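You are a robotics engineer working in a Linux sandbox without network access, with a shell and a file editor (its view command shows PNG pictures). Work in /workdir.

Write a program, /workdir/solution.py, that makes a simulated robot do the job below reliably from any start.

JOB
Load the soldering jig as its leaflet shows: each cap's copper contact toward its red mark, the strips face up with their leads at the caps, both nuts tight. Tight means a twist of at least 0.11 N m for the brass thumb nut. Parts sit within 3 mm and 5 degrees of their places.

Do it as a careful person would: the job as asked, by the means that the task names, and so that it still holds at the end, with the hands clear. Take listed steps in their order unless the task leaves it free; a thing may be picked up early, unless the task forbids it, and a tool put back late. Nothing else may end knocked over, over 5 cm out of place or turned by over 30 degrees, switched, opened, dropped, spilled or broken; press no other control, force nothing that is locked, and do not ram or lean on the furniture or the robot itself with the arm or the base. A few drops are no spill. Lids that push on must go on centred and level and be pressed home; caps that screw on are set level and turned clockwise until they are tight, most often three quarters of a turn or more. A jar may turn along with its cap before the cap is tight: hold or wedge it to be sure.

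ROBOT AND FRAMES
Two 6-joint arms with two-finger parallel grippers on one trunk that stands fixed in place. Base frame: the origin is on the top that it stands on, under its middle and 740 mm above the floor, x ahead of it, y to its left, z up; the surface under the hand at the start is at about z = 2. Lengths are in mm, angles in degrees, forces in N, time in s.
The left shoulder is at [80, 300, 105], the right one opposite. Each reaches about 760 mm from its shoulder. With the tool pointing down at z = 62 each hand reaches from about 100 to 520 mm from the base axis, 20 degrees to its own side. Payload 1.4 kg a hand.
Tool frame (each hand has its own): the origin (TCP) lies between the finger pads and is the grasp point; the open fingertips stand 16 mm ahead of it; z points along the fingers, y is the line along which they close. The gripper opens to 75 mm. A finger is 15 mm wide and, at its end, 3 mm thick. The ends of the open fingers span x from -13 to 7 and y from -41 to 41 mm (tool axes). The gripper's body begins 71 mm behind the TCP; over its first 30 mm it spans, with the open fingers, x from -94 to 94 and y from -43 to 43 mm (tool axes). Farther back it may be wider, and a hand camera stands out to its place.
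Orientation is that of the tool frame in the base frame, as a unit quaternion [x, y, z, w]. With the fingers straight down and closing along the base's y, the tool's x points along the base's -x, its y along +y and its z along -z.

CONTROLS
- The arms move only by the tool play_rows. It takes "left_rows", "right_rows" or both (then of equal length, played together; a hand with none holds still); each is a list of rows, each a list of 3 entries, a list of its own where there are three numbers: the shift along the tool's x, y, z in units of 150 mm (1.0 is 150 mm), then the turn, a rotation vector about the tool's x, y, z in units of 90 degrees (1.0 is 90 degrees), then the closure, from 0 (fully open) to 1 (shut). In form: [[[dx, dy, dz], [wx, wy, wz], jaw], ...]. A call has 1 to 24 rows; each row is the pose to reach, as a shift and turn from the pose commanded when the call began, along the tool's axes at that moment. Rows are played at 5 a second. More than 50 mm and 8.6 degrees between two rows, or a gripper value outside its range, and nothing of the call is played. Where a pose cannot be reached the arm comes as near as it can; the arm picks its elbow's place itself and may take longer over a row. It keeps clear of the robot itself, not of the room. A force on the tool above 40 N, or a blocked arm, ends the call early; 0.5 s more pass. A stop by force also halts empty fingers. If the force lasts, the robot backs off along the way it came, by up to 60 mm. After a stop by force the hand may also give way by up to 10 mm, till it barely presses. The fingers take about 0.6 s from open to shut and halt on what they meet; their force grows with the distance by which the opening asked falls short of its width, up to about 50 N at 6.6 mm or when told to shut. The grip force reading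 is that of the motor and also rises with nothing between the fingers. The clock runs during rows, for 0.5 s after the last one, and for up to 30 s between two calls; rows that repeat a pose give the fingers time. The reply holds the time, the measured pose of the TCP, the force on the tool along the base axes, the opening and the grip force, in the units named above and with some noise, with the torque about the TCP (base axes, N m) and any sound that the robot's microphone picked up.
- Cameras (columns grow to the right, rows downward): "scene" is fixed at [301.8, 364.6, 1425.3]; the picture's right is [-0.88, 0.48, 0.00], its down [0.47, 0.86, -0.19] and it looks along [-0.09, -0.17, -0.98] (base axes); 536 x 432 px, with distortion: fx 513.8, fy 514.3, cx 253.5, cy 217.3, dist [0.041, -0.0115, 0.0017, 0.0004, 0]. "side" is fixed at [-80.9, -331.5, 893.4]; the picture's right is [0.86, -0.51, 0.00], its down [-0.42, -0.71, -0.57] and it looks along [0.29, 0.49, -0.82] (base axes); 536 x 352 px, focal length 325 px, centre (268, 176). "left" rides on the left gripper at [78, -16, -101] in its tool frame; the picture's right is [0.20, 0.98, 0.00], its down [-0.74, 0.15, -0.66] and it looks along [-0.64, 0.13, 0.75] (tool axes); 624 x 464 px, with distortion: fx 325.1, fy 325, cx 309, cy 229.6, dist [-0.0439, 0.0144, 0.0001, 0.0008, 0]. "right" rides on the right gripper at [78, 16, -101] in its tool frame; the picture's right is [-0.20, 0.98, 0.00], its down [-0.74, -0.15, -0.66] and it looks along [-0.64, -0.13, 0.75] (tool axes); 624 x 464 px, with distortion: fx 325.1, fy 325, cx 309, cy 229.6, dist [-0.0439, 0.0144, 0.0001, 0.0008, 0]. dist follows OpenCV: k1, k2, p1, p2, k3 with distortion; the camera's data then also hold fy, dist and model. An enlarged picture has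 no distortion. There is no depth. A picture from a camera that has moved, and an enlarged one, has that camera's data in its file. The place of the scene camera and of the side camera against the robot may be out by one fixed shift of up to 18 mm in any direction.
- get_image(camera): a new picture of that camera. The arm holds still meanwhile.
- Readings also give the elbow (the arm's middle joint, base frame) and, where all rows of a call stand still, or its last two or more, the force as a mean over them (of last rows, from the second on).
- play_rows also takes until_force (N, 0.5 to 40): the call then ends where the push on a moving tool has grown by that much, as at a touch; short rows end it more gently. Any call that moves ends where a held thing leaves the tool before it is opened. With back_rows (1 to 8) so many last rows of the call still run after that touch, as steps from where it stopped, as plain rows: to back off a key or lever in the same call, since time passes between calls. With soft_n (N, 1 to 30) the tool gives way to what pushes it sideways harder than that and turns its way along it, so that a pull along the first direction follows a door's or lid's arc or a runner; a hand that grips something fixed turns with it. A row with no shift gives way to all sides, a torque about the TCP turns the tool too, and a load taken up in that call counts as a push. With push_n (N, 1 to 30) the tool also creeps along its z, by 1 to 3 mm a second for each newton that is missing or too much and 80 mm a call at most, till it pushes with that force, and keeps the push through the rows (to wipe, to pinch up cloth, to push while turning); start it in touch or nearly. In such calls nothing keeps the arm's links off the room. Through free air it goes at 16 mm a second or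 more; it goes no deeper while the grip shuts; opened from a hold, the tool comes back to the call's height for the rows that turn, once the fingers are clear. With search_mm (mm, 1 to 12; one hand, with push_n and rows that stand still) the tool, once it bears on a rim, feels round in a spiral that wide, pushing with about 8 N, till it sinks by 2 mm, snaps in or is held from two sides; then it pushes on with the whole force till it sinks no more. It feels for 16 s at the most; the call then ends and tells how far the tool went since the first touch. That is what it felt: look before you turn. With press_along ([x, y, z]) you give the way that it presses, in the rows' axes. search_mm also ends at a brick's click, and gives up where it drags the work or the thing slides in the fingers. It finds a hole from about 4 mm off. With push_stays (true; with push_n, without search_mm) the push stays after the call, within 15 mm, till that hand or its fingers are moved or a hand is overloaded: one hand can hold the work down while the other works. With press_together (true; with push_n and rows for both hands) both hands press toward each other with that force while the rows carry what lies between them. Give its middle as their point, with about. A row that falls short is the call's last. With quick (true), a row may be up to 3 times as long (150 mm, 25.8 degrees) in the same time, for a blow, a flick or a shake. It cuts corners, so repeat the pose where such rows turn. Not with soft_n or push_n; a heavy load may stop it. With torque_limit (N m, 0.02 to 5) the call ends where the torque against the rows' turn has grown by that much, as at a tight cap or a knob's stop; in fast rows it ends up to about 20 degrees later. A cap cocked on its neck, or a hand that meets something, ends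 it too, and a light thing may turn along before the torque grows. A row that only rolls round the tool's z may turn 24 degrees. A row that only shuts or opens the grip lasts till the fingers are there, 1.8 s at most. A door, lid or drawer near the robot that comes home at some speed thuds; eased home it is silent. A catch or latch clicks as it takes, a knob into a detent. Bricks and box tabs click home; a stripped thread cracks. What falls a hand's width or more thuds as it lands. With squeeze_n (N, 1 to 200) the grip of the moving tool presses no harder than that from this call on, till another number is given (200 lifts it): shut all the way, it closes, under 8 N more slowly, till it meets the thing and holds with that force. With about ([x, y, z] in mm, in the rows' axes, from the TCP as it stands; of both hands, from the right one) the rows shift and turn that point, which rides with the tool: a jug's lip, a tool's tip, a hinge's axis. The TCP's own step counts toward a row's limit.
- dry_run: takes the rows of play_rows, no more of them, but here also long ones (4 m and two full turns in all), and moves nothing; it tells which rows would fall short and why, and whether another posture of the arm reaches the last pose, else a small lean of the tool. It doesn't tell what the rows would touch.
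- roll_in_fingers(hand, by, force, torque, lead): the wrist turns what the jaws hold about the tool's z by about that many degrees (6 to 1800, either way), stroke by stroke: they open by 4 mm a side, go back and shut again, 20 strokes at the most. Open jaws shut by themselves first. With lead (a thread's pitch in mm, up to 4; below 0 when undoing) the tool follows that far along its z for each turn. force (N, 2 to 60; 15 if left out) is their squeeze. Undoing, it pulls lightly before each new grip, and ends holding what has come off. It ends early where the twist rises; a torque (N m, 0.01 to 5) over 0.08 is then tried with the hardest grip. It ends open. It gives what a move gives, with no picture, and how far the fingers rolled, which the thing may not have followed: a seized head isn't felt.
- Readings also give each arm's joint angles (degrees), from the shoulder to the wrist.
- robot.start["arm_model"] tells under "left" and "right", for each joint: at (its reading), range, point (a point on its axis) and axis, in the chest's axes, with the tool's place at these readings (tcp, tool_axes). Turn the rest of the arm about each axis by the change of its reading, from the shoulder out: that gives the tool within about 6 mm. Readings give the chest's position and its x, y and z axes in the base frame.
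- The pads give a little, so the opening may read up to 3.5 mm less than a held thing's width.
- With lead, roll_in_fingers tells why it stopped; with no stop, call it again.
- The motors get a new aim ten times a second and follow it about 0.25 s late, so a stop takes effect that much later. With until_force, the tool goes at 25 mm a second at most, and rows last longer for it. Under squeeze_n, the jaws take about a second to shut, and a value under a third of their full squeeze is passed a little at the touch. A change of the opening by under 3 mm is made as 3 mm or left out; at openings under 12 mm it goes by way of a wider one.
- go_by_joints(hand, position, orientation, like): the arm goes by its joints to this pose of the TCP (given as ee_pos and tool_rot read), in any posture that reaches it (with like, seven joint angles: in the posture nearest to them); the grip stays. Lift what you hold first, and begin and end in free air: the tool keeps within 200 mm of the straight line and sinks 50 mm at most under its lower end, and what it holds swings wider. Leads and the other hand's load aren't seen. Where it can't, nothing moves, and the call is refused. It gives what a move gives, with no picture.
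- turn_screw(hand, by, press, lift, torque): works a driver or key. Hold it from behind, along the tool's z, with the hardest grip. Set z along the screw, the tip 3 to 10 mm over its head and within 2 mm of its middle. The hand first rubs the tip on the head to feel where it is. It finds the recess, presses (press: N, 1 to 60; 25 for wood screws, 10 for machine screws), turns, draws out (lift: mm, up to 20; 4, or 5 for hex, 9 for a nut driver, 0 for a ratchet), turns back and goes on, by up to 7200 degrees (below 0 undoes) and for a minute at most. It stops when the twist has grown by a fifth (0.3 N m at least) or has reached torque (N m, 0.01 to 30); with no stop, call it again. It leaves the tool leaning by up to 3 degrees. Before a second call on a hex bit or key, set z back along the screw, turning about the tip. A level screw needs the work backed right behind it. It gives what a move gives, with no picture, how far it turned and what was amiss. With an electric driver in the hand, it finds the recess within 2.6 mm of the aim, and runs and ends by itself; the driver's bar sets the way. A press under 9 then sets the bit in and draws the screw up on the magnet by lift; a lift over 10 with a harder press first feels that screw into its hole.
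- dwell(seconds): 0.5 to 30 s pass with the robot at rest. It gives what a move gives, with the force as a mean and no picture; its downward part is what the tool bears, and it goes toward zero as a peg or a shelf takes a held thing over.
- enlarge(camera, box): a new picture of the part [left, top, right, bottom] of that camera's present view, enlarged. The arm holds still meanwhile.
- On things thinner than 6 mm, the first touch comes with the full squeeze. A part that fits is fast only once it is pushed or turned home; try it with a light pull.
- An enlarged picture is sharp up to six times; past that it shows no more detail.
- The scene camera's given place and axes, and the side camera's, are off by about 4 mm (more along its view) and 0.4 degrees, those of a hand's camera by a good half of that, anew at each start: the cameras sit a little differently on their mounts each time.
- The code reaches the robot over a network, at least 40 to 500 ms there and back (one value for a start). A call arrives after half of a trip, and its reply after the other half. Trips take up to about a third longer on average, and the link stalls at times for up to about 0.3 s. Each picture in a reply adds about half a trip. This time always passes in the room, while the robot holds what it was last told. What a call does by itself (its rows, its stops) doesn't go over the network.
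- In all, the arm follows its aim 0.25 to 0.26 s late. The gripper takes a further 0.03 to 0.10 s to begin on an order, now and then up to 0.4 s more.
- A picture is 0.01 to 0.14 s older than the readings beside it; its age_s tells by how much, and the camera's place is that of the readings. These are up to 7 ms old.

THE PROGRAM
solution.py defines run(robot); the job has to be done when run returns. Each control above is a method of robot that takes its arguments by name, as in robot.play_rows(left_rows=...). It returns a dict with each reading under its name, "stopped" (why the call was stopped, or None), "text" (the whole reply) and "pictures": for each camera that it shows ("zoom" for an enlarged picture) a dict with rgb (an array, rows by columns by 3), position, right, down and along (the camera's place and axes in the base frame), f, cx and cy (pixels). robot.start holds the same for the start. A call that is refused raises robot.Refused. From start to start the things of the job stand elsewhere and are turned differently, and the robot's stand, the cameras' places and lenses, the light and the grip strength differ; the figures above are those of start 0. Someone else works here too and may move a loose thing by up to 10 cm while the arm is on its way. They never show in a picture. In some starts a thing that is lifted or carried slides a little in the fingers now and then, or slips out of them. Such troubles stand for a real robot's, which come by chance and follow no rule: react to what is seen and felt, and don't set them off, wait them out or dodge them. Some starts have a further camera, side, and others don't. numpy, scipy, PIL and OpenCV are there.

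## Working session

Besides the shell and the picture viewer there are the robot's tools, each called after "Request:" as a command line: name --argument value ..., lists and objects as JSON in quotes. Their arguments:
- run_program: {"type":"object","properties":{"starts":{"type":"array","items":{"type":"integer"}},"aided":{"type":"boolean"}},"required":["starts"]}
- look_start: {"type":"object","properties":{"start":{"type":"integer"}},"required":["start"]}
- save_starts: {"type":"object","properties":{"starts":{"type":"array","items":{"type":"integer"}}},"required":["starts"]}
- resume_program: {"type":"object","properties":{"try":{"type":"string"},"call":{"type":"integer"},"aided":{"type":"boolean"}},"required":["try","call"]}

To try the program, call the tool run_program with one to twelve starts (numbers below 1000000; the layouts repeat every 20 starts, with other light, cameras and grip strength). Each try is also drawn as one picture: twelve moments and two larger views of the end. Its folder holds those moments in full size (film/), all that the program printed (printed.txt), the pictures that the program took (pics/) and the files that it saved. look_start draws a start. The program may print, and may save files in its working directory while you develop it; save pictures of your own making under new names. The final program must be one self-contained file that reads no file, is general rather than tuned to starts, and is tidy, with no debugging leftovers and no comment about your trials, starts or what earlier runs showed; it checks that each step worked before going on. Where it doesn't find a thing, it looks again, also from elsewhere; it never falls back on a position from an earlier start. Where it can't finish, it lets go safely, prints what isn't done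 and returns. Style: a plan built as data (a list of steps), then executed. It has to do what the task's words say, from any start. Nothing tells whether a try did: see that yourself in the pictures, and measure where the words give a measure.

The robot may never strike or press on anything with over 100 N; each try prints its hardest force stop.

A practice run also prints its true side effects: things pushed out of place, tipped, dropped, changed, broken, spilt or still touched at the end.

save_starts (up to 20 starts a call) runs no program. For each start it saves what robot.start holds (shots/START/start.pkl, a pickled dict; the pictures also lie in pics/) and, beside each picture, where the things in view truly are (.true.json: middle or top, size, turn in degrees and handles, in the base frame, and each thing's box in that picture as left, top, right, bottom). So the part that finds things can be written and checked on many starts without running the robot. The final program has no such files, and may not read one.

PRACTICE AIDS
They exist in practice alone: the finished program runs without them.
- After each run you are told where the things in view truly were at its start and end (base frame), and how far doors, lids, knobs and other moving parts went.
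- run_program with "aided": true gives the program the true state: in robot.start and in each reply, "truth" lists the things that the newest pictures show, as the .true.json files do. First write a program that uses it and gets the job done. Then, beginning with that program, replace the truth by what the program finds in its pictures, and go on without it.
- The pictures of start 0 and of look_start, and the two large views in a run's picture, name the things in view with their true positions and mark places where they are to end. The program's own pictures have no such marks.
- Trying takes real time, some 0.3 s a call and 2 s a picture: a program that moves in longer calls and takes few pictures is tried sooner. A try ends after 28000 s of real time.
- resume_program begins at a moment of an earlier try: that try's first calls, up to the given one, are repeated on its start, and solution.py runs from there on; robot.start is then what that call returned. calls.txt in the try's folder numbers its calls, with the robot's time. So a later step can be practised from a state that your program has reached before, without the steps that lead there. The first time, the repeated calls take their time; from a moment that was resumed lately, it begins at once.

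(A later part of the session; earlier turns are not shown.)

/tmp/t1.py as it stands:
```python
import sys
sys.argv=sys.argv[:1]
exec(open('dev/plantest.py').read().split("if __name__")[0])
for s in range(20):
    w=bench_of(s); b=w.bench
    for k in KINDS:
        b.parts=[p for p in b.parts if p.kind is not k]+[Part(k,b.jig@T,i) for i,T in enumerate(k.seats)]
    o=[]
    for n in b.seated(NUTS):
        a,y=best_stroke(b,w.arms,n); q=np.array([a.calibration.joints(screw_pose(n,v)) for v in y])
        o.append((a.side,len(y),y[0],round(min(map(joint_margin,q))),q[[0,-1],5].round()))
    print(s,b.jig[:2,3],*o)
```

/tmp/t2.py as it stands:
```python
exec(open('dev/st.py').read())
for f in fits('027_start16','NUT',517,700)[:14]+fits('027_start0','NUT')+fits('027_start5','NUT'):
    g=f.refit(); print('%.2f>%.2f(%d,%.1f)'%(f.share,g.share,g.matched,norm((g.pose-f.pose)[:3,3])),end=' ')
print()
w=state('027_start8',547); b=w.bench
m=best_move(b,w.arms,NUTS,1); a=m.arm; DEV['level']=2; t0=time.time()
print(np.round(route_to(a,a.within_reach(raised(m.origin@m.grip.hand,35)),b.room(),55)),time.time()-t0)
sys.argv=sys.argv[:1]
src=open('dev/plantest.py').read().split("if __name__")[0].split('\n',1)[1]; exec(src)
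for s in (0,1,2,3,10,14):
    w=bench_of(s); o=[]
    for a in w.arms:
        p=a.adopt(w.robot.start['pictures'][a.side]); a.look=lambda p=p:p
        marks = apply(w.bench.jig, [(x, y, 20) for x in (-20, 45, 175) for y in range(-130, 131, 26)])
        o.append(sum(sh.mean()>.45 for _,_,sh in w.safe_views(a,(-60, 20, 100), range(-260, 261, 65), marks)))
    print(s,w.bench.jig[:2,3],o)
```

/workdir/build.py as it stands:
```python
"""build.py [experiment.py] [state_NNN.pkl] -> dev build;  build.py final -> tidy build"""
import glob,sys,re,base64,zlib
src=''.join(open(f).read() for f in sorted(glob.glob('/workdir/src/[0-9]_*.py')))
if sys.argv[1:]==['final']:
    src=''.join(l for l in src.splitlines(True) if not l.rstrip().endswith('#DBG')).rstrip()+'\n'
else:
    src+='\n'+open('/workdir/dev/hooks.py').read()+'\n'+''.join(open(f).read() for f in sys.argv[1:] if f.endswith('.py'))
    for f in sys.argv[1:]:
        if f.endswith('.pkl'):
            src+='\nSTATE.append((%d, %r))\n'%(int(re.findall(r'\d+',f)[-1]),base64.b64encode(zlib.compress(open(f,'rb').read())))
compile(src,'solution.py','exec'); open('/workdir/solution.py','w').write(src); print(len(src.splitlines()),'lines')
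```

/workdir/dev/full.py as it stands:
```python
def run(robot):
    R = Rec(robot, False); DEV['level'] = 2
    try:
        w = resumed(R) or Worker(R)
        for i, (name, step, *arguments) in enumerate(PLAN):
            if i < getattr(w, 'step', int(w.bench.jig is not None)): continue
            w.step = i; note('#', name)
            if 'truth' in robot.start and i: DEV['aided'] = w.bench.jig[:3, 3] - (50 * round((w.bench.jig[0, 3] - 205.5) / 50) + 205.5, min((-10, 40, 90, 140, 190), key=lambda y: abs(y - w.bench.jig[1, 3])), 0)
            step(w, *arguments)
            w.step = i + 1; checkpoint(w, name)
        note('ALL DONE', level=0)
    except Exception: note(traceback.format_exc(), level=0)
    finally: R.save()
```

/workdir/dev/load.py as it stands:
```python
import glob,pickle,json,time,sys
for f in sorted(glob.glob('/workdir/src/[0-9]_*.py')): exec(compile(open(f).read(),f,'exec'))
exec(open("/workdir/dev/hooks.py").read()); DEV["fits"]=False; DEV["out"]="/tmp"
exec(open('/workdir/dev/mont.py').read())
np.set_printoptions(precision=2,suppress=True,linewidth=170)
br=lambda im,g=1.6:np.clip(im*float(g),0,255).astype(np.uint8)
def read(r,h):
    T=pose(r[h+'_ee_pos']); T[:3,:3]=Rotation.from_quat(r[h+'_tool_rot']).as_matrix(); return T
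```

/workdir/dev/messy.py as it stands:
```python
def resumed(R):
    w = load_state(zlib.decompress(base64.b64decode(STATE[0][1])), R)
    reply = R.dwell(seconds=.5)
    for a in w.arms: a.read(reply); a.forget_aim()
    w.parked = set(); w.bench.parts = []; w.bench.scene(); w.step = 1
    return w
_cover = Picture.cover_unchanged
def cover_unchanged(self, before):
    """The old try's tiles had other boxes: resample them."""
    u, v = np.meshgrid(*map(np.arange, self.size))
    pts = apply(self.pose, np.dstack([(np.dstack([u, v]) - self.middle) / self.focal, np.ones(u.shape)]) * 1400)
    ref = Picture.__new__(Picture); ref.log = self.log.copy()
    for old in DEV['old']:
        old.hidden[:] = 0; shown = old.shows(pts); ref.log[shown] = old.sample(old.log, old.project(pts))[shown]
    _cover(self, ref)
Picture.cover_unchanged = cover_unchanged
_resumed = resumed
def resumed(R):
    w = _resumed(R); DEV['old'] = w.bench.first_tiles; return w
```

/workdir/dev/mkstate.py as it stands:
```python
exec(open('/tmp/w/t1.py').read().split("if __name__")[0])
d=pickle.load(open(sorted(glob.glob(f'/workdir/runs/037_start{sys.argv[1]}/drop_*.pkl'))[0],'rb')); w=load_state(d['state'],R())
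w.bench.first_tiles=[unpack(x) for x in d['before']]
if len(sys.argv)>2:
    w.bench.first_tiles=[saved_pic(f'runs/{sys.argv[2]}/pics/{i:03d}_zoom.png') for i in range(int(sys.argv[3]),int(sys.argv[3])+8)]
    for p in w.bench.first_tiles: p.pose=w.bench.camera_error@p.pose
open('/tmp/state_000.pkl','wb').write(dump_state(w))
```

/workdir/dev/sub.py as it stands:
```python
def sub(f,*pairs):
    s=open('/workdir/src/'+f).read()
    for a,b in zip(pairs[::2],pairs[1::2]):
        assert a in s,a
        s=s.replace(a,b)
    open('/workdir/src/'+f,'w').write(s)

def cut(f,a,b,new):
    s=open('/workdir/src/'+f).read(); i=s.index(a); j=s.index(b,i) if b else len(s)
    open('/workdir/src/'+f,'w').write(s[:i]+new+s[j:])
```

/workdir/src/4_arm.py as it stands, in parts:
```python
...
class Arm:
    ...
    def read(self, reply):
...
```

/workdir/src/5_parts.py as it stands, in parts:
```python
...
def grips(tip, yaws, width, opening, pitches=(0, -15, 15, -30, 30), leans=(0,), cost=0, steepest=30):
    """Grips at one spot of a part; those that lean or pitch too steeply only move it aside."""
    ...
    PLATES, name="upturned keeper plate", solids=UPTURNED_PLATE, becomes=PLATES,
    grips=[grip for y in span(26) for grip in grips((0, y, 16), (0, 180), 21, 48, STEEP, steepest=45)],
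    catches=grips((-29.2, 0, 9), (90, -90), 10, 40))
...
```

View /workdir/runs/041_start41/film.png

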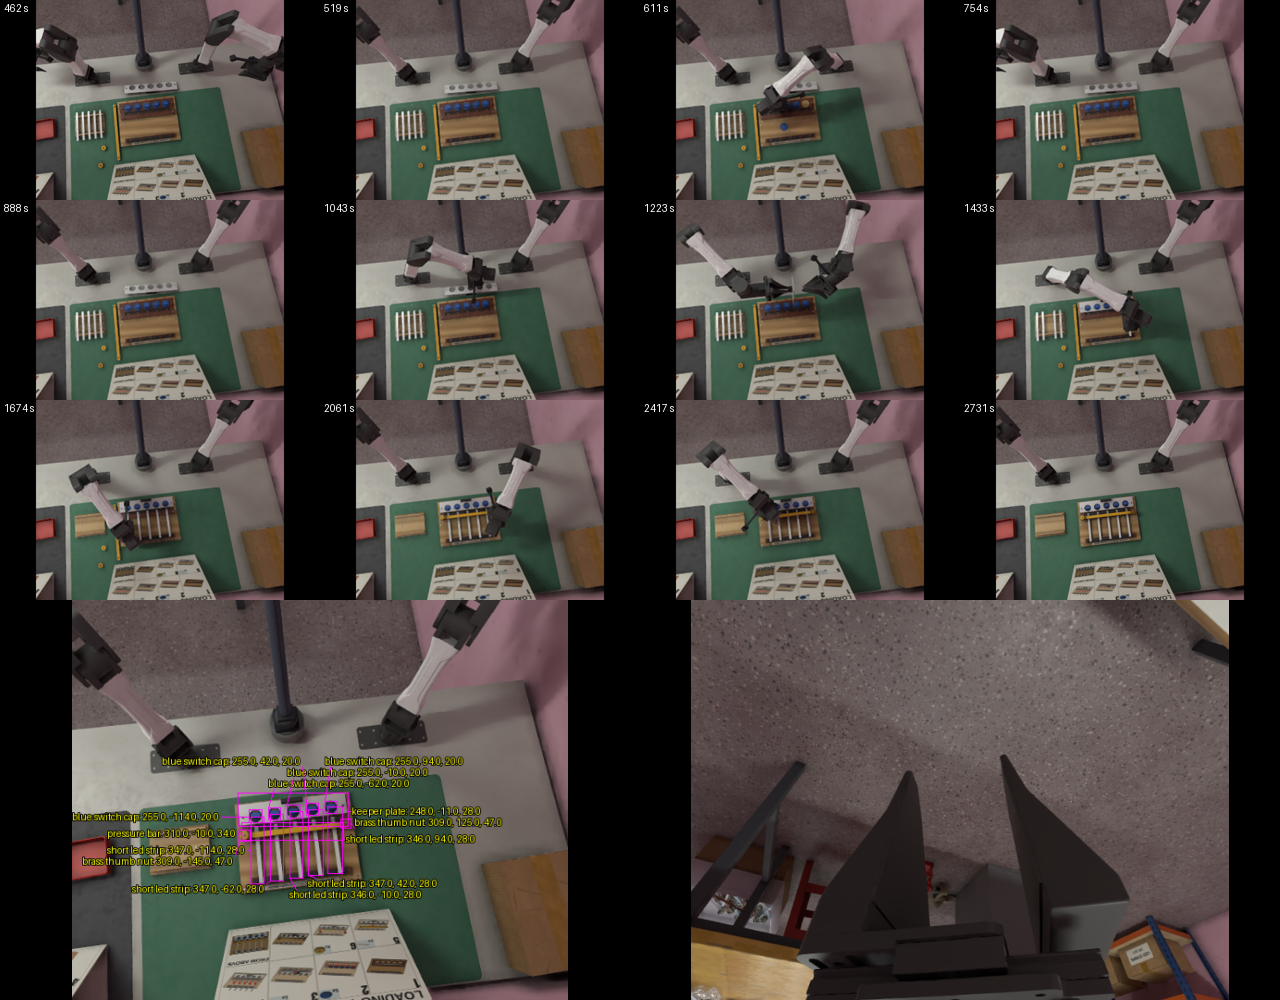

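```bash
cd /workdir && python3 - <<'E'
exec(open('dev/sub.py').read())
sub('5_parts.py','grips((0, y, 16), (0, 180), 21, 48,','grips((0, y, 16), (0, 180), 19, 48,')
E
grep -v -E "settle|route|inspected|collar|learnt|down |spotted|plain" runs/041_start41/notes.txt | sed -n '1,40p' | cut -c1-200; sed -n '375,420p' runs/041_start41/notes.txt | cut -c1-200; OPENBLAS_NUM_THREADS=1 python3 dev/mkstate.py 43 && python3 build.py dev/full.py dev/messy.py /tmp/state_000.pkl; tail -3 runs/037_start43/calls.txt
```

```text
[2    2] # set the caps in their pockets
[35   70] move cap None left 6.0 [ 2.13  0.56 15.93] 2.95 to [112. -26.  14.] 12.6 [0. 0.]
[41   77]     looked cap [0.92 0.48 0.21] [-0.23 -1.98  0.27] 0.77 92
[44   79]     looked cap [-0.38 -1.01 -0.59] [ 0.76 -1.52 -0.77] 0.72 258
[47   82]     at grasp [-0.56 -0.27 -0.31] [ 0.1  -0.1   0.09] [ 0.43 -0.75  0.74]
[48   83]     gripped 12.2 28.9 [-0.9   0.15  0.03] [ 0.1  -0.09 -0.08]
[60  100] == checkpoint 60 cap
[60  100] move cap 2 left 0.0 [ -0.26 104.52  13.98] 0.0 to [ 0.  0. 14.] 12.6 [0. 0.]
[63  104]     looked cap [-0.92  0.7   0.87] [ 0.03 -0.02 -0.62] 0.63 77
[66  107]     looked cap [-0.11 -0.63 -1.14] [-0.11  0.5   0.41] 0.56 180
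[69  110]     at grasp [ 0.4  -1.37  1.04] [0.06 0.23 0.13] [-0.25  0.52  0.69]
[70  111]     gripped 12.2 27.6 [ 0.21 -0.88  1.22] [0.14 0.14 0.04]
[74  117]     jig seen [ 0.95  0.17 -0.43] [0.21 0.16 0.17] 0.71 480
[75  118]     held [ 0.39 -0.08 -0.42] [-0.28 -0.55 -0.27] 0.8 160
[79  124]     rim [-0.36  0.56  0.67] [0.14 0.09 0.06] [ 0.39 -1.12  5.8 ]
[82  132]     entered [1.   0.01 0.  ] 8 [-0.25 -0.16 -0.57] [-0.13  0.18  0.06] [ 0.86 -2.15  6.39] [([255.0, -10.0, 21.0], 180.0, 0, [14.0, 27.0])]
[84  134] == checkpoint 84 cap
[84  134] move cap 4 left 0.0 [112. -26.  14.] 0.0 to [  0. 104.  14.] 12.6 [0. 0.]
[87  139]     looked cap [-0.63 -0.27 -0.35] [ 0.   -0.   -1.18] 0.74 89
[90  141]     looked cap [-0.2   0.73 -0.34] [0.15 0.06 0.51] 0.8 206
[97  151]     at grasp [-0.51 -0.31  0.35] [ 0.32  0.12 -0.12] [ 0.94 -1.    0.52]
[98  152]     gripped 12.2 28.8 [ 0.2  -2.14 -0.47] [ 0.57  0.09 -0.01]
[102  160]     jig seen [ 1.4  -0.49  0.81] [0.22 0.15 0.07] 0.82 365
[103  161]     held [ 1.36 -0.03 -0.85] [-0.11 -0.81 -0.46] 0.73 157
[107  167]     rim [-0.34 -0.67  1.99] [ 0.03 -0.04 -0.01] [ 1.94 -2.07 11.31]
[110  176]     entered [1.   0.01 0.  ] 8 [-0.01 -1.45 -1.06] [-0.18  0.12  0.07] [-0.3   0.46  4.04] [([255.0, 94.0, 21.0], 180.0, 0, [14.0, 27.0])]
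[112  178] == checkpoint 112 cap
[141  234] == checkpoint 141 set the caps in their pockets
[141  234] # lay the keeper plate on its pins
[168  290] move upturned keeper plate None right 3.0 [-102.31   34.74  -10.05] 22.77 to [  3.61  13.88 250.  ] 21 [0.5 0. ]
[174  306]     looked upturned keeper plate [-1.53 -0.98 -0.04] [-0.04 -0.04 -0.03] 0.98 514
[176  307]     looked upturned keeper plate [-0.02 -0.4   0.01] [0.08 0.23 0.01] 0.98 505
[180  312]     at grasp [ 1.13 -0.25 -2.41] [-0.08  0.3   0.09] [ 0.27 -0.77  5.18]
[181  314]     gripped 16.2 43.1 [ 3.57  0.26 -2.4 ] [-0.18  1.11  0.12]
[181  314] TROUBLE upturned keeper plate the fingers do not hold the upturned keeper plate
[185  321] == checkpoint 185 keeper plate
[212  373] move upturned keeper plate None right 3.0 [-100.3    35.11  -10.02] 22.78 to [  3.61  13.88 250.  ] 21 [0.5 0. ]
[218  388]     looked upturned keeper plate [-0.58 -1.84 -0.55] [-0.23  0.1  -0.14] 0.99 463
[220  390]     looked upturned keeper plate [ 0.01 -0.34  0.05] [-0.04 -0.07  0.  ] 0.98 456
[223  393]     at grasp [ 3.26 -0.11 -1.74] [-0.27  0.96 -0.09] [ 0.4  -0.3   7.15]
[446  723]      before catch [259.04   3.89 250.  ] [([253.0, 16.0, 252.0], -156.0, 90, [103.0, 400.0])]
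[447  725]     caught 11.5 [ 1.28 -0.37  0.53] [-0.03 -0.85  1.24] [ 1.5 -1.2 -2.1]
[449  728]     route 1.73 3
[451  737]     route 27.64 3
[453  744]       settle [-1.47  0.04 -1.18] [-0.17  0.08  0.1 ]
[454  746]       down 1.5 -0.74 [-0.91 -0.93 -0.22]
[455  747]       down 3.0 -0.68 [1.41 1.33 0.72]
[456  748]       down 4.5 0.52 [0.21 0.32 1.71]
[457  749]       down 6.0 1.22 [0.15 1.07 3.35]
[458  751]       down 7.5 1.83 [1.8  2.67 7.06]
[460  752] == checkpoint 460 keeper plate
[460  752]     route 18.91 3
[463  757]   inspected cap 3 [-0.09 -0.29 -0.02] 0.79 0.84
[464  758]   inspected cap 2 [ 0.16 -0.28 -0.01] -0.18 0.84
[465  759]   inspected cap 1 [ 0.    0.32 -0.01] -0.12 0.75
[466  760]   inspected cap 4 [-0.11 -0.19 -0.01] -0.32 0.87
[467  760]   inspected cap 0 [-0.31  0.03 -0.01] 0.04 0.89
[476  766]   spotted keeper plate 1.0 514 [118.81   5.06  13.73] -0.01 0.0 [([367.0, -5.0, 25.0], -90.0, 0, [14.0, 35.0])]
[476  766]       plain 1.15
[477  768]   spotted pressure bar 0.71 135 [ 119.03 -176.1     1.79] 90.79 0.0 [([374.0, -186.0, 9.0], 0.0, 0, [2.0, 16.0])]
[478  770]   spotted strip 0.94 202 [  68.03 -315.78   23.84] 0.31 0.0 [([309.0, -326.0, 27.0], 180.0, 0, [24.0, 30.0])]
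[479  771]   spotted strip 0.92 199 [  68.   -253.82   23.84] 0.31 0.0 [([309.0, -264.0, 27.0], 180.0, 0, [24.0, 30.0])]
[480  772]   spotted strip 0.97 205 [  67.98 -377.67   23.83] 0.32 0.0 [([309.0, -388.0, 27.0], 180.0, 0, [24.0, 30.0])]
[481  773]   spotted strip 0.96 205 [  67.97 -346.73   23.88] 0.31 0.0 [([309.0, -357.0, 27.0], 180.0, 0, [24.0, 30.0])]
[482  774]   spotted strip 0.94 202 [  67.98 -284.8    23.83] 0.31 0.0 [([309.0, -295.0, 27.0], 180.0, 0, [24.0, 30.0])]
[483  775]   spotted nut 0.82 46 [ 280.07 -269.28    1.98] 3.5 0.0 [([535.0, -280.0, 9.0], -147.0, 0, [2.0, 15.0])]
[483  775]       collar 0.03 0.04
[484  776]   spotted nut 0.7 40 [ 195.92 -248.94    1.94] 2.01 0.0 [([451.0, -259.0, 9.0], -111.0, 0, [2.0, 15.0])]
[484  776]       collar 0.05 0.06
[484  778] move keeper plate 0 left 0.0 [118.81   5.06  13.73] 0.0 to [ 0.   0.  17.5] 59.2 [0. 0.]
[487  780]     route 25.84 3
[490  786]     looked keeper plate [0.1  0.97 0.7 ] [ 0.08 -0.03  0.25] 0.91 493
[492  788]     looked keeper plate [0.83 0.48 1.13] [ 0.07 -0.14  0.07] 0.88 464
[494  790]       settle [-1.53  0.54 -1.04] [-0.28  0.21  0.24]
[495  791]       settle [ 0.38  0.7  -0.97] [-0.16  0.09  0.02]
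[496  792]     at grasp [-0.41 -0.52 -1.49] [-0.06 -0.02  0.14] [-0.46  0.63  1.55]
[497  794]     gripped 59.2 40.5 [-0.49 -0.33 -0.12] [-0.06  0.09 -0.1 ]
[498  796]     route 23.69 3
[501  800]     jig seen [-0.33 -0.78  1.07] [-0.04  0.15 -0.22] 0.82 492
[501  800]       learnt [0.95 1.07 1.7  0.95 1.44 1.38 1.92 1.86]
[501  800]     held [ 2.08 -0.06  1.41] [ 0.1  -0.92  0.18] 0.84 436
[502  803]       settle [ 0.65 -0.73  0.23] [ 0.11 -0.18  0.16]
[503  805]       settle [-0.3   0.95 -0.3 ] [-0.35 -0.06  0.14]
[504  807]       settle [ 0.59  0.88 -0.41] [-0.11 -0.06 -0.08]
[505  810]       settle [-0.59  0.8  -1.01] [-0.12 -0.06 -0.08]
[506  812]       settle [-0.    0.16 -0.8 ] [ 0.    0.05 -0.08]
2322 lines
317 517.3 s enlarge
318 517.4 s enlarge
319 517.5 s get_image
```

Request:
resume_program --try "037_start43" --call 319 --aided true

```text
start 43: the program ran to its end; ended at 1316 s after 415 calls; force stops 0; side effects: none; picture: runs/042_start43/film.png
truly, at the start (base frame, mm): blue switch cap middle [240.0, 440.0, 8.0], turned -150.0 degrees; short led strip middle [309.0, -114.0, 27.0], turned 180.0 degrees; blue switch cap middle [278.0, 514.0, 8.0], turned 16.0 degrees; short led strip middle [309.0, -145.0, 27.0], turned 180.0 degrees; blue switch cap middle [322.0, 444.0, 8.0], turned 162.0 degrees; short led strip middle [309.0, -176.0, 27.0], turned 180.0 degrees; blue switch cap middle [503.0, 479.0, 8.0], turned -12.0 degrees; short led strip middle [309.0, -207.0, 27.0], turned 180.0 degrees; blue switch cap middle [422.0, 484.0, 8.0], turned 124.0 degrees; short led strip middle [309.0, -238.0, 27.0], turned 180.0 degrees; keeper plate middle [367.0, 345.0, 13.0], turned -7.0 degrees; pressure bar middle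 [363.0, -52.0, 9.0], turned 0.0 degrees; brass thumb nut middle [434.0, -156.0, 9.0], turned 177.0 degrees; brass thumb nut middle [545.0, -273.0, 9.0], turned -76.0 degrees; scrap tray middle [315.0, -420.0, 16.0], turned -87.0 degrees; lens bezel middle [325.0, -580.0, 142.0], turned -90.0 degrees
truly, at the end (base frame, mm): 
Trying again: the cap is not where it was
[226  734] TROUBLE cap the cap is not where it was
[415 1110] Traceback (most recent call last):
  File "solution.py", line 2297, in run
    step(w, *arguments)
    ~~~~^^^^^^^^^^^^^^^
  File "solution.py", line 2067, in load
    worker.search(kind)
    ~~~~~~~~~~~~~^^^^^^
  File "solution.py", line 1736, in search
    raise Trouble(f"a {kind.name} was not found")
<run_path>.Trouble: a cap was not found
```

```bash
cd /workdir && grep -v -E "settle|route|inspected|collar|learnt|down |plain|spotted (strip|nut|pressure|keeper|upturned k|upturned n)" runs/042_start43/notes.txt | cut -c1-220 | head -150
```

```text
[2  243] # set the caps in their pockets
[23  265]   spotted cap 0.89 135 [ 0.07 55.83 15.94] 0.84 6.64 []
[24  273]   spotted cap 0.87 127 [117.26 151.52  13.99] 14.55 0.0 []
[25  277]   spotted cap 0.92 132 [-15.33 300.13   1.74] 29.68 0.0 []
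[26  284]   spotted cap 0.34 52 [ 78.93 -97.53  24.96] -69.54 0.0 []
[26  286]   spotted upturned cap 0.69 50 [ 78.12 -97.81  16.21] -160.61 0.0 []
[27  298]   spotted cap 0.43 67 [-65.61 -27.35  22.62] -2.6 0.0 []
[27  299]   spotted upturned cap 0.74 54 [-66.04 -29.89  22.79] -160.17 9.38 []
[33  320]   spotted cap 0.42 65 [-65.53 -27.39  22.59] -2.72 0.0 []
[33  321]   spotted upturned cap 0.42 31 [-66.97 -27.65  22.92] -158.84 0.0 []
[38  331] move upturned cap None left 1.4 [ 78.12 -97.81  16.21] 0.0 to [   7.75 -149.2   250.  ] 41.8 [0. 0.]
[44  341]     looked upturned cap [-2.45 -0.41 -0.09] [-0.    0.05 -5.41] 0.55 34
[47  343]     looked upturned cap [ 0.32  0.88 -0.27] [0.08 0.32 2.73] 0.6 95
[50  347]     at grasp [0.07 0.39 0.24] [-0.03 -0.01 -0.03] [-0.38 -0.18  1.31]
[51  349]     gripped 40.8 26.2 [0.3  0.5  1.14] [-0.03  0.11 -0.03]
[63  387]      before catch [263.19  -9.21 250.  ] []
[64  390]     caught 40.8 [-0.2  -0.43  0.32] [1.29 0.45 0.68] [0.3 0.7 2.5]
[82  431] == checkpoint 82 cap
[101  457]   spotted cap 0.89 135 [ 0.07 55.82 16.03] 0.77 6.6 []
[102  461]   spotted cap 0.88 128 [117.26 151.53  14.  ] 14.5 0.0 []
[103  463]   spotted cap 0.9 129 [-15.32 300.14   1.72] 29.82 0.0 []
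[104  470]   spotted cap 0.87 131 [ 114.13 -123.53   14.36] 123.59 0.0 []
[105  480]   spotted cap 0.51 78 [-65.43 -27.34  21.42] -3.93 5.18 []
[105  481]   spotted upturned cap 0.71 52 [-66.7  -28.29  22.96] -148.51 0.0 []
[111  501]   spotted cap 0.51 80 [-65.42 -27.37  21.56] -4.12 5.31 []
[111  502]   spotted upturned cap 0.63 46 [-66.67 -24.74  24.97] -173.69 17.16 []
[116  512] move cap 0 left 0.0 [117.26 151.53  14.  ] 0.0 to [  -0. -104.   14.] 12.6 [0. 0.]
[122  521]     looked cap [ 0.4   0.91 -0.09] [ 0.08  0.03 -0.26] 0.61 74
[125  523]     looked cap [0.54 0.42 0.23] [0.44 0.09 0.04] 0.85 239
[132  535]     at grasp [-1.98  0.85 -0.06] [-0.22 -0.02  0.23] [0.16 0.28 1.21]
[133  537]     gripped 12.0 30.4 [-2.75  1.16  0.25] [-0.11 -0.25  0.23]
[137  544]     jig seen [ 1.51  0.47 -0.37] [0.08 0.05 0.2 ] 0.92 508
[138  546]     held [-3.09  0.05 -0.32] [-0.49 -0.12  0.41] 0.75 147
[144  559]     rim [-0.18 -0.12  0.97] [0.14 0.15 0.03] [-0.73  1.21  5.24]
[147  571]     entered [ 1. -0.  0.] 8 [ 0.43 -1.1  -0.59] [-0.42 -0.09  0.03] [-0.21  0.04  3.33] []
[149  573] == checkpoint 149 cap
[149  574] move cap 1 left 0.0 [-15.32 300.14   1.72] 0.0 to [  0. -52.  14.] 12.6 [0. 0.]
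[152  579]     looked cap [1.24 2.01 1.34] [-0.01  0.12  0.21] 0.75 92
[155  582]     looked cap [-0.   -0.21  0.41] [ 0.19 -0.01 -0.25] 0.76 192
[159  587]     at grasp [0.73 1.73 0.61] [ 0.23  0.08 -0.04] [-0.53 -0.31  1.23]
[160  589]     gripped 12.2 30.2 [0.92 0.87 1.81] [-0.02  0.1  -0.04]
[164  599]     jig seen [0.67 0.48 0.88] [ 0.03 -0.14  0.08] 0.87 579
[165  600]     held [-1.2   0.05  4.66] [ 0.41 -0.77  0.46] 0.86 171
[169  612]     rim [-1.07  0.36  2.54] [ 0.09 -0.02 -0.04] [ 1.18 -1.87  5.04]
[173  626]     entered [ 1. -0.  0.] 8 [ 0.58 -2.44 -0.82] [-0.32  0.22 -0.04] [-0.63  0.98  6.69] []
[175  628] == checkpoint 175 cap
[175  628] move cap 2 left 0.0 [ 114.13 -123.53   14.36] 0.0 to [-0.  0. 14.] 12.6 [0. 0.]
[178  633]     looked cap [ 0.11 -0.65  0.15] [-0.04  0.07  0.49] 0.84 99
[181  636]     looked cap [ 0.6  -0.04 -0.24] [ 0.15  0.31 -0.25] 0.89 226
[184  640]     at grasp [0.21 1.65 0.38] [-0.25  0.18 -0.1 ] [-2.54  1.63  0.25]
[185  642]     gripped 12.0 29.3 [0.31 0.58 0.49] [-0.03  0.25 -0.1 ]
[189  652]     jig seen [-0.01  0.23 -0.35] [0.03 0.17 0.12] 0.81 533
[190  653]     held [ 0.73 -0.03 -0.26] [0.53 0.27 0.18] 0.77 158
[195  665]     rim [-1.41  0.29  1.15] [ 0.39  0.12 -0.1 ] [ 2.38 -1.87  6.04]
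[198  677]     entered [ 1. -0.  0.] 8 [-0.15 -1.23 -0.61] [-0.25  0.12 -0.27] [ 2.02 -2.82  9.08] []
[200  680] == checkpoint 200 cap
[200  681] move cap None left 6.0 [ 0.07 55.82 16.03] 6.6 to [112. -26.  14.] 12.6 [0. 0.]
[203  684]     looked cap [ 0.31  1.44 -0.68] [ 1.13  1.89 -0.48] 0.69 81
[206  686]     looked cap [ 0.04 -0.67  0.39] [-0.91 -0.7   0.4 ] 0.75 228
[212  696]     at grasp [-0.64 -0.33  0.24] [ 0.13 -0.01 -0.03] [-0.55 -0.1   1.7 ]
[213  698]     gripped 12.0 28.2 [-0.71 -0.38  0.42] [-0.11 -0.25 -0.04]
[223  731] == checkpoint 223 cap
[223  731] move cap 3 left 0.0 [112. -26.  14.] 0.0 to [-0. 52. 14.] 12.6 [0. 0.]
[226  734]     looked cap [-4.44 -3.26  1.62] [1.28 2.56 7.47] 0.34 41
[226  734] TROUBLE cap the cap is not where it was
[230  742] == checkpoint 230 cap
[249  764]   spotted cap 0.71 106 [107.2  -24.64  20.1 ] 0.32 20.1 []
[250  775]   spotted cap 0.52 79 [-65.43 -27.34  21.53] -3.91 5.17 []
[250  777]   spotted upturned cap 0.74 54 [-66.68 -28.29  22.84] -152.13 0.0 []
[256  797]   spotted cap 0.43 67 [-65.59 -27.39  22.63] -2.69 0.0 []
[256  798]   spotted upturned cap 0.71 52 [-66.12 -30.18  23.21] -164.52 10.68 []
[261  808] move cap None left 10.74 [107.2  -24.64  20.1 ] 20.1 to [112.  26.  14.] 12.6 [0.26 0.  ]
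[267  817]     looked cap [-3.41  0.52  3.57] [ 1.58  5.58 -0.69] 0.94 130
[270  819]     looked cap [ 0.04 -0.05 -0.65] [-1.42 -0.01 -0.55] 0.93 325
[273  823]     at grasp [-0.09  0.7   0.2 ] [-0.18 -0.17 -0.06] [-1.48  0.74  0.42]
[274  827]     gripped 12.4 29.0 [-0.53  1.07  0.86] [-0.18 -0.17 -0.06]
[284  846] == checkpoint 284 cap
[284  846] move cap 3 left 0.0 [112.  26.  14.] 0.0 to [-0. 52. 14.] 12.6 [0. 0.]
[288  853]     looked cap [ 1.81 -0.33  0.78] [-0.1  -0.02 -0.75] 0.74 90
[291  856]     looked cap [ 0.64 -0.02 -0.91] [ 0.46 -0.27 -0.44] 0.82 258
[294  860]     at grasp [-1.47 -0.67 -0.38] [-0.01  0.05  0.37] [-0.08  0.37  1.16]
[295  862]     gripped 12.2 28.0 [-0.76 -0.81  0.52] [0.15 0.05 0.2 ]
[299  869]     jig seen [0.05 0.16 0.02] [0.08 0.   0.13] 0.82 472
[300  870]     held [-1.19  0.08 -0.72] [-0.39 -0.17  0.38] 0.77 154
[303  876]     rim [-0.01 -0.14  1.  ] [0.13 0.27 0.02] [-1.18  1.07  5.32]
[306  889]     entered [ 1. -0.  0.] 8 [-0.04 -1.06 -0.26] [-0.52  0.1   0.18] [-1.99 -0.48  7.66] []
[308  891] == checkpoint 308 cap
[404 1043]   spotted cap 0.44 97 [  -1.42 -106.71   25.96] -0.33 0.0 []
[404 1044]   spotted upturned cap 0.46 47 [  2.78 -66.67  27.43] -179.61 10.0 []
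[405 1059]   spotted cap 0.33 85 [ -2.43 -54.57  24.69] 0.3 0.0 []
[405 1060]   spotted upturned cap 0.16 18 [  0.6  -61.56  26.18] -175.21 0.0 []
[406 1074]   spotted cap 0.39 83 [-1.64 40.13 26.27] -0.34 0.0 []
[406 1076]   spotted upturned cap 0.26 30 [-2.6  22.56 26.95] -172.31 9.82 []
[407 1090]   spotted cap 0.49 130 [-1.66 41.25 25.08] -0.2 0.0 []
[407 1091]   spotted upturned cap 0.14 19 [-2.09 90.64 16.4 ] 179.89 0.0 []
[415 1110] Traceback (most recent call last):
  File "solution.py", line 2297, in run
    step(w, *arguments)
    ~~~~^^^^^^^^^^^^^^^
  File "solution.py", line 2067, in load
    worker.search(kind)
    ~~~~~~~~~~~~~^^^^^^
  File "solution.py", line 1736, in search
    raise Trouble(f"a {kind.name} was not found")
<run_path>.Trouble: a cap was not found
```

View /workdir/runs/042_start43/film.png

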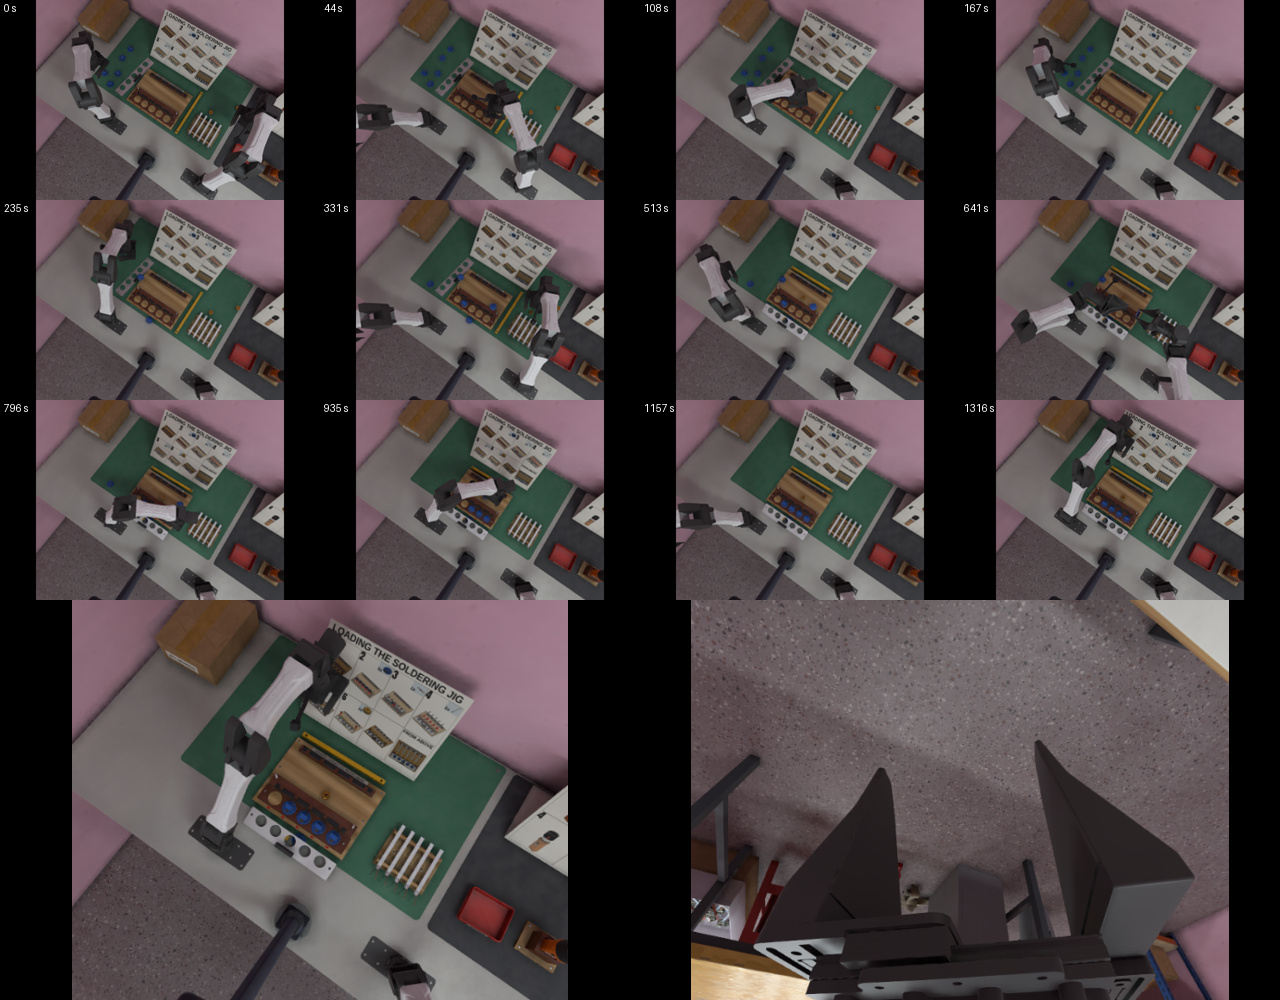

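```bash
cd /workdir && cat /tmp/w/t1.py /tmp/w/t2.py; grep -E "nut|collar" runs/042_start43/notes.txt | cut -c1-200 | head -30; cat dev/st.py
```

```text
exec(open('dev/st.py').read())
class R: pass
def load_drop(f):
    d=pickle.load(open(f,"rb")); r=R(); w=load_state(d["state"],r); b=w.bench; d["off"][1]=b.jig[1,3]-min((-10,40,90,140,190),key=lambda y:abs(y-b.jig[1,3])); return d,b
def tilt_truth(T,kind,t,off):
    c=apply(T,(*kind.solids[0].centre,kind.height/2))-off
    return (c-t['centre']).round(1), round(tilt_of(T)), t['tilt']
if __name__=='__main__':
  ims=[]
  for f in sorted(glob.glob('runs/037*/drop_*.pkl')):
    d,b=load_drop(f); kind=next(k for k in KINDS if k.name==d['kind']); t=d['truth']; p=unpack(d['close'])
    c=np.array(t['centre'])+d['off']
    b.parts=[q for q in b.parts if not (q.kind is kind and norm(q.pose[:2,3]-c[:2])<10)]
    T=flat(*c[:2],0,t['yaw']+(90 if kind in(PLATES,BARS) else 0))@flat(*-np.array(kind.solids[0].centre))
    t0=time.time(); S=b.settled(kind,T)
    print(f[14:16]+'_'+f[-5],kind.name,*tilt_truth(S,kind,t,d['off']),round(time.time()-t0,2))
exec(open('/tmp/w/t1.py').read().split("if __name__")[0])
DEV['level']=int(sys.argv[1]); ims=[]
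for f in sorted(glob.glob('runs/037*/drop_*.pkl')):
    tag=f[14:16]+'_'+f[-5]
    d,b=load_drop(f); kind=next(k for k in KINDS if k.name==d['kind']); t=d['truth']; p=unpack(d['close'])
    if len(sys.argv)>2 and tag not in sys.argv[2:] and kind.name.split()[-1] not in sys.argv[2:]: continue
    c=np.array(t['centre'])+d['off']
    b.parts=[q for q in b.parts if not (q.kind is kind and norm(q.pose[:2,3]-c[:2])<10)]
    tiles=[unpack(x) for x in d['tiles']]
    top = next(s.z[1] for s in kind.solids if s.colour == kind.colour)
    view = TopView(tiles, b.jig, b.AREA, MAT_TOP + top, 3 if kind.reach > 100 else 2)
    found=view.find(kind.solids,(kind.colour,),kind.turns,len(kind.seats)+4)
    sc,T=min(found,key=lambda s:norm(s[1][:2,3]-c[:2]))
    t0=time.time(); r=b.confirmed(kind,T,lambda pts:p)
    print(tag,kind.name,'score %.2f'%sc,(T[:2,3]-c[:2]).round(), [(q.kind.name,*tilt_truth(q.pose,q.kind,t,d['off'])) for q in r] or ('NONE',t['tilt']),round(time.time()-t0,1))
    if r: 
        q=r[0]; ims.append(overlay(p,lambda p,T:visible_edges(p,q.kind.solids,T,b.bodies()),Fit(q.pose),1))
    else: ims.append(p.rgb)
    cv2.putText(ims[-1],tag,(5,50),0,1.2,(255,255,0),2)
mont(ims,7 if len(ims)>12 else 4,w=228 if len(ims)>12 else 400)
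[28  304]   spotted nut 0.36 18 [215.41 138.5   15.85] -0.02 0.0 []
[28  304]   spotted upturned nut 0.38 19 [214.95 138.82  15.86] 179.98 0.0 []
[29  305]   spotted nut 0.31 16 [ 221.16 -128.43   15.84] -0.02 0.0 []
[29  305]   spotted upturned nut 0.33 17 [ 220.95 -128.41   15.86] 179.98 0.0 []
[30  307]   spotted nut on its rim 0.0 0 [-78.   4.   0.] 89.98 0.0 []
[31  308]   spotted nut on its rim 0.33 20 [210.3  142.77  15.82] 82.63 0.0 []
[32  308]   spotted nut on its rim 0.57 12 [ 220.68 -135.94   15.86] 90.54 0.0 []
[34  326]   spotted nut 0.34 17 [215.04 137.93  15.86] -0.02 0.0 []
[34  326]   spotted upturned nut 0.4 20 [215.04 138.87  15.85] 179.98 0.0 []
[35  327]   spotted nut 0.31 16 [ 221.03 -128.46   15.81] -0.02 0.0 []
[35  327]   spotted upturned nut 0.33 17 [ 221.13 -128.48   15.87] 179.98 0.0 []
[36  329]   spotted nut on its rim 0.0 0 [-78.   4.   0.] 89.98 0.0 []
[37  330]   spotted nut on its rim 0.31 19 [210.26 142.61  15.83] 83.85 0.0 []
[38  330]   spotted nut on its rim 0.17 11 [ 223.7  -125.51   15.9 ] 74.42 0.0 []
[106  486]   spotted nut 0.4 20 [215.16 138.18  15.82] -0.02 0.0 []
[106  486]   spotted upturned nut 0.34 17 [215.09 138.94  15.85] 179.98 0.0 []
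[107  487]   spotted nut 0.35 18 [ 220.57 -128.35   15.83] -0.02 0.0 []
[107  487]   spotted upturned nut 0.27 14 [ 221.26 -127.9    15.86] 179.98 0.0 []
[108  489]   spotted nut on its rim 0.0 0 [-78.   4.   0.] 89.98 0.0 []
[109  490]   spotted nut on its rim 0.34 21 [210.21 142.61  15.83] 84.44 0.0 []
[110  491]   spotted nut on its rim 0.65 13 [ 220.45 -135.86   15.83] 90.73 0.0 []
[112  508]   spotted nut 0.38 19 [215.39 138.49  15.86] -0.02 0.0 []
[112  508]   spotted upturned nut 0.34 17 [215.22 138.97  15.84] 179.98 0.0 []
[113  509]   spotted nut 0.35 18 [ 221.06 -128.48   15.81] -0.02 0.0 []
[113  509]   spotted upturned nut 0.35 18 [ 221.03 -128.21   15.84] 179.98 0.0 []
[114  510]   spotted nut on its rim 0.0 0 [-78.   4.   0.] 89.98 0.0 []
[115  511]   spotted nut on its rim 0.33 20 [210.43 142.39  15.83] 80.91 0.0 []
[116  512]   spotted nut on its rim 0.65 13 [ 220.63 -135.87   15.84] 90.79 0.0 []
[251  782]   spotted nut 0.4 20 [215.21 138.34  15.85] -0.02 0.0 []
[251  782]   spotted upturned nut 0.34 17 [215.22 138.96  15.85] 179.98 0.0 []
exec(open('dev/load.py').read())
def state(run,n=None):
    d=f'/workdir/runs/{run}'
    class R: pass
    r=R(); r.start=pickle.load(open(d+'/log.pkl','rb'))[0][2]
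    f=sorted(glob.glob(d+'/state_*.pkl'))[-1] if n is None else d+'/state_%03d.pkl'%n
    return load_state(open(f,'rb').read(),r)
def logof(run): return pickle.load(open(f'/workdir/runs/{run}'+'/log.pkl','rb'))
class F:
    """A saved fit."""
    def __init__(s,f):
        ps,s.args,s.pose,s.share=pickle.load(open(f,'rb')); s.f=f; s.name=f[:-4].split('/')[-1].split('_',3)[-1]; ex=s.args.pop('extra',[]); s.solids=globals()[s.name]+[Solid(**d) for d in ex] if ex else globals()[s.name]; s.pics=[]; s.n=int(f.split('/')[-1].split('_')[1])
        s.args['others']=[(globals()[n],T) for n,T in s.args['others']]
        for d in ps:
            p=Picture.__new__(Picture); p.__dict__.update(d); p.rgb=cv2.imdecode(d['rgb'],1); p.hidden=cv2.imdecode(d['hidden'],0)
            p.log=np.log(cv2.GaussianBlur(p.rgb.astype(np.float32),(0,0),.6)+12); s.pics.append(p)
    def refit(s,solids=None,pics=None,**k): return locate(pics or s.pics,solids or s.solids,**dict(s.args,**k))
    def show(s,T=None,solids=None,sc=1.5): return [overlay(p,lambda p,T:visible_edges(p,solids or s.solids,T,s.args['others']),Fit(s.pose if T is None else T),sc) for p in s.pics]
def fits(run,kind='',lo=0,hi=1e9): return [F(f) for f in sorted(glob.glob(f'/workdir/runs/{run}/fit_*{kind}.pkl'),key=lambda f:int(f.split('/')[-1].split('_')[2])) if lo<=int(f.split('/')[-1].split('_')[1])<=hi]
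def unpack(d):
    p=Picture.__new__(Picture); p.__dict__.update(d); p.rgb=cv2.imdecode(d['rgb'],1); p.hidden=cv2.imdecode(d['hidden'],0)
    p.log=np.log(cv2.GaussianBlur(p.rgb.astype(np.float32),(0,0),.6)+12); return p
def saved_pic(f):
    d=json.load(open(f[:-3]+'json')); d['rgb']=cv2.imread(f)[...,::-1].copy(); return Picture(d)
```

```bash
cd /workdir && OPENBLAS_NUM_THREADS=1 python3 /tmp/w/t2.py 0 nut; python3 - <<'E'
import cv2,numpy as np,glob
fs=sorted(glob.glob('/workdir/runs/042_start43/pics/*zoom.png')); print(len(fs)); 
ims=[cv2.imread(f) for f in fs[3:11]]
im=np.vstack([np.hstack(ims[:4]),np.hstack(ims[4:])]); cv2.imwrite('/tmp/b.png',cv2.resize(im,None,fx=.75,fy=.75))
E
```

```text
40_5 nut score 0.36 [ -4. -63.] ('NONE', 90) 0.3
40_6 nut score 0.42 [-193.  -37.] ('NONE', 90) 0.2
41_5 nut score 0.39 [ 1. -0.] [('upturned nut', array([ 0.5, -0.6,  0.5]), 0, 174)] 0.2
43_5 nut score 0.53 [-0.  0.] [('nut', array([-0.9, -0.2,  1.5]), 0, 11)] 0.1
43_6 nut score 0.30 [ 1. -0.] ('NONE', 180) 0.3
44_6 nut score 0.51 [ 6. -0.] [('nut', array([ 0.1, -0. , -0.5]), 0, 0)] 0.1
47_5 nut score 0.24 [ 197. -262.] ('NONE', 90) 0.2
47_6 nut score 0.61 [0. 1.] [('upturned nut', array([-0.3,  0.4, -0.5]), 0, 180)] 0.2
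140
```

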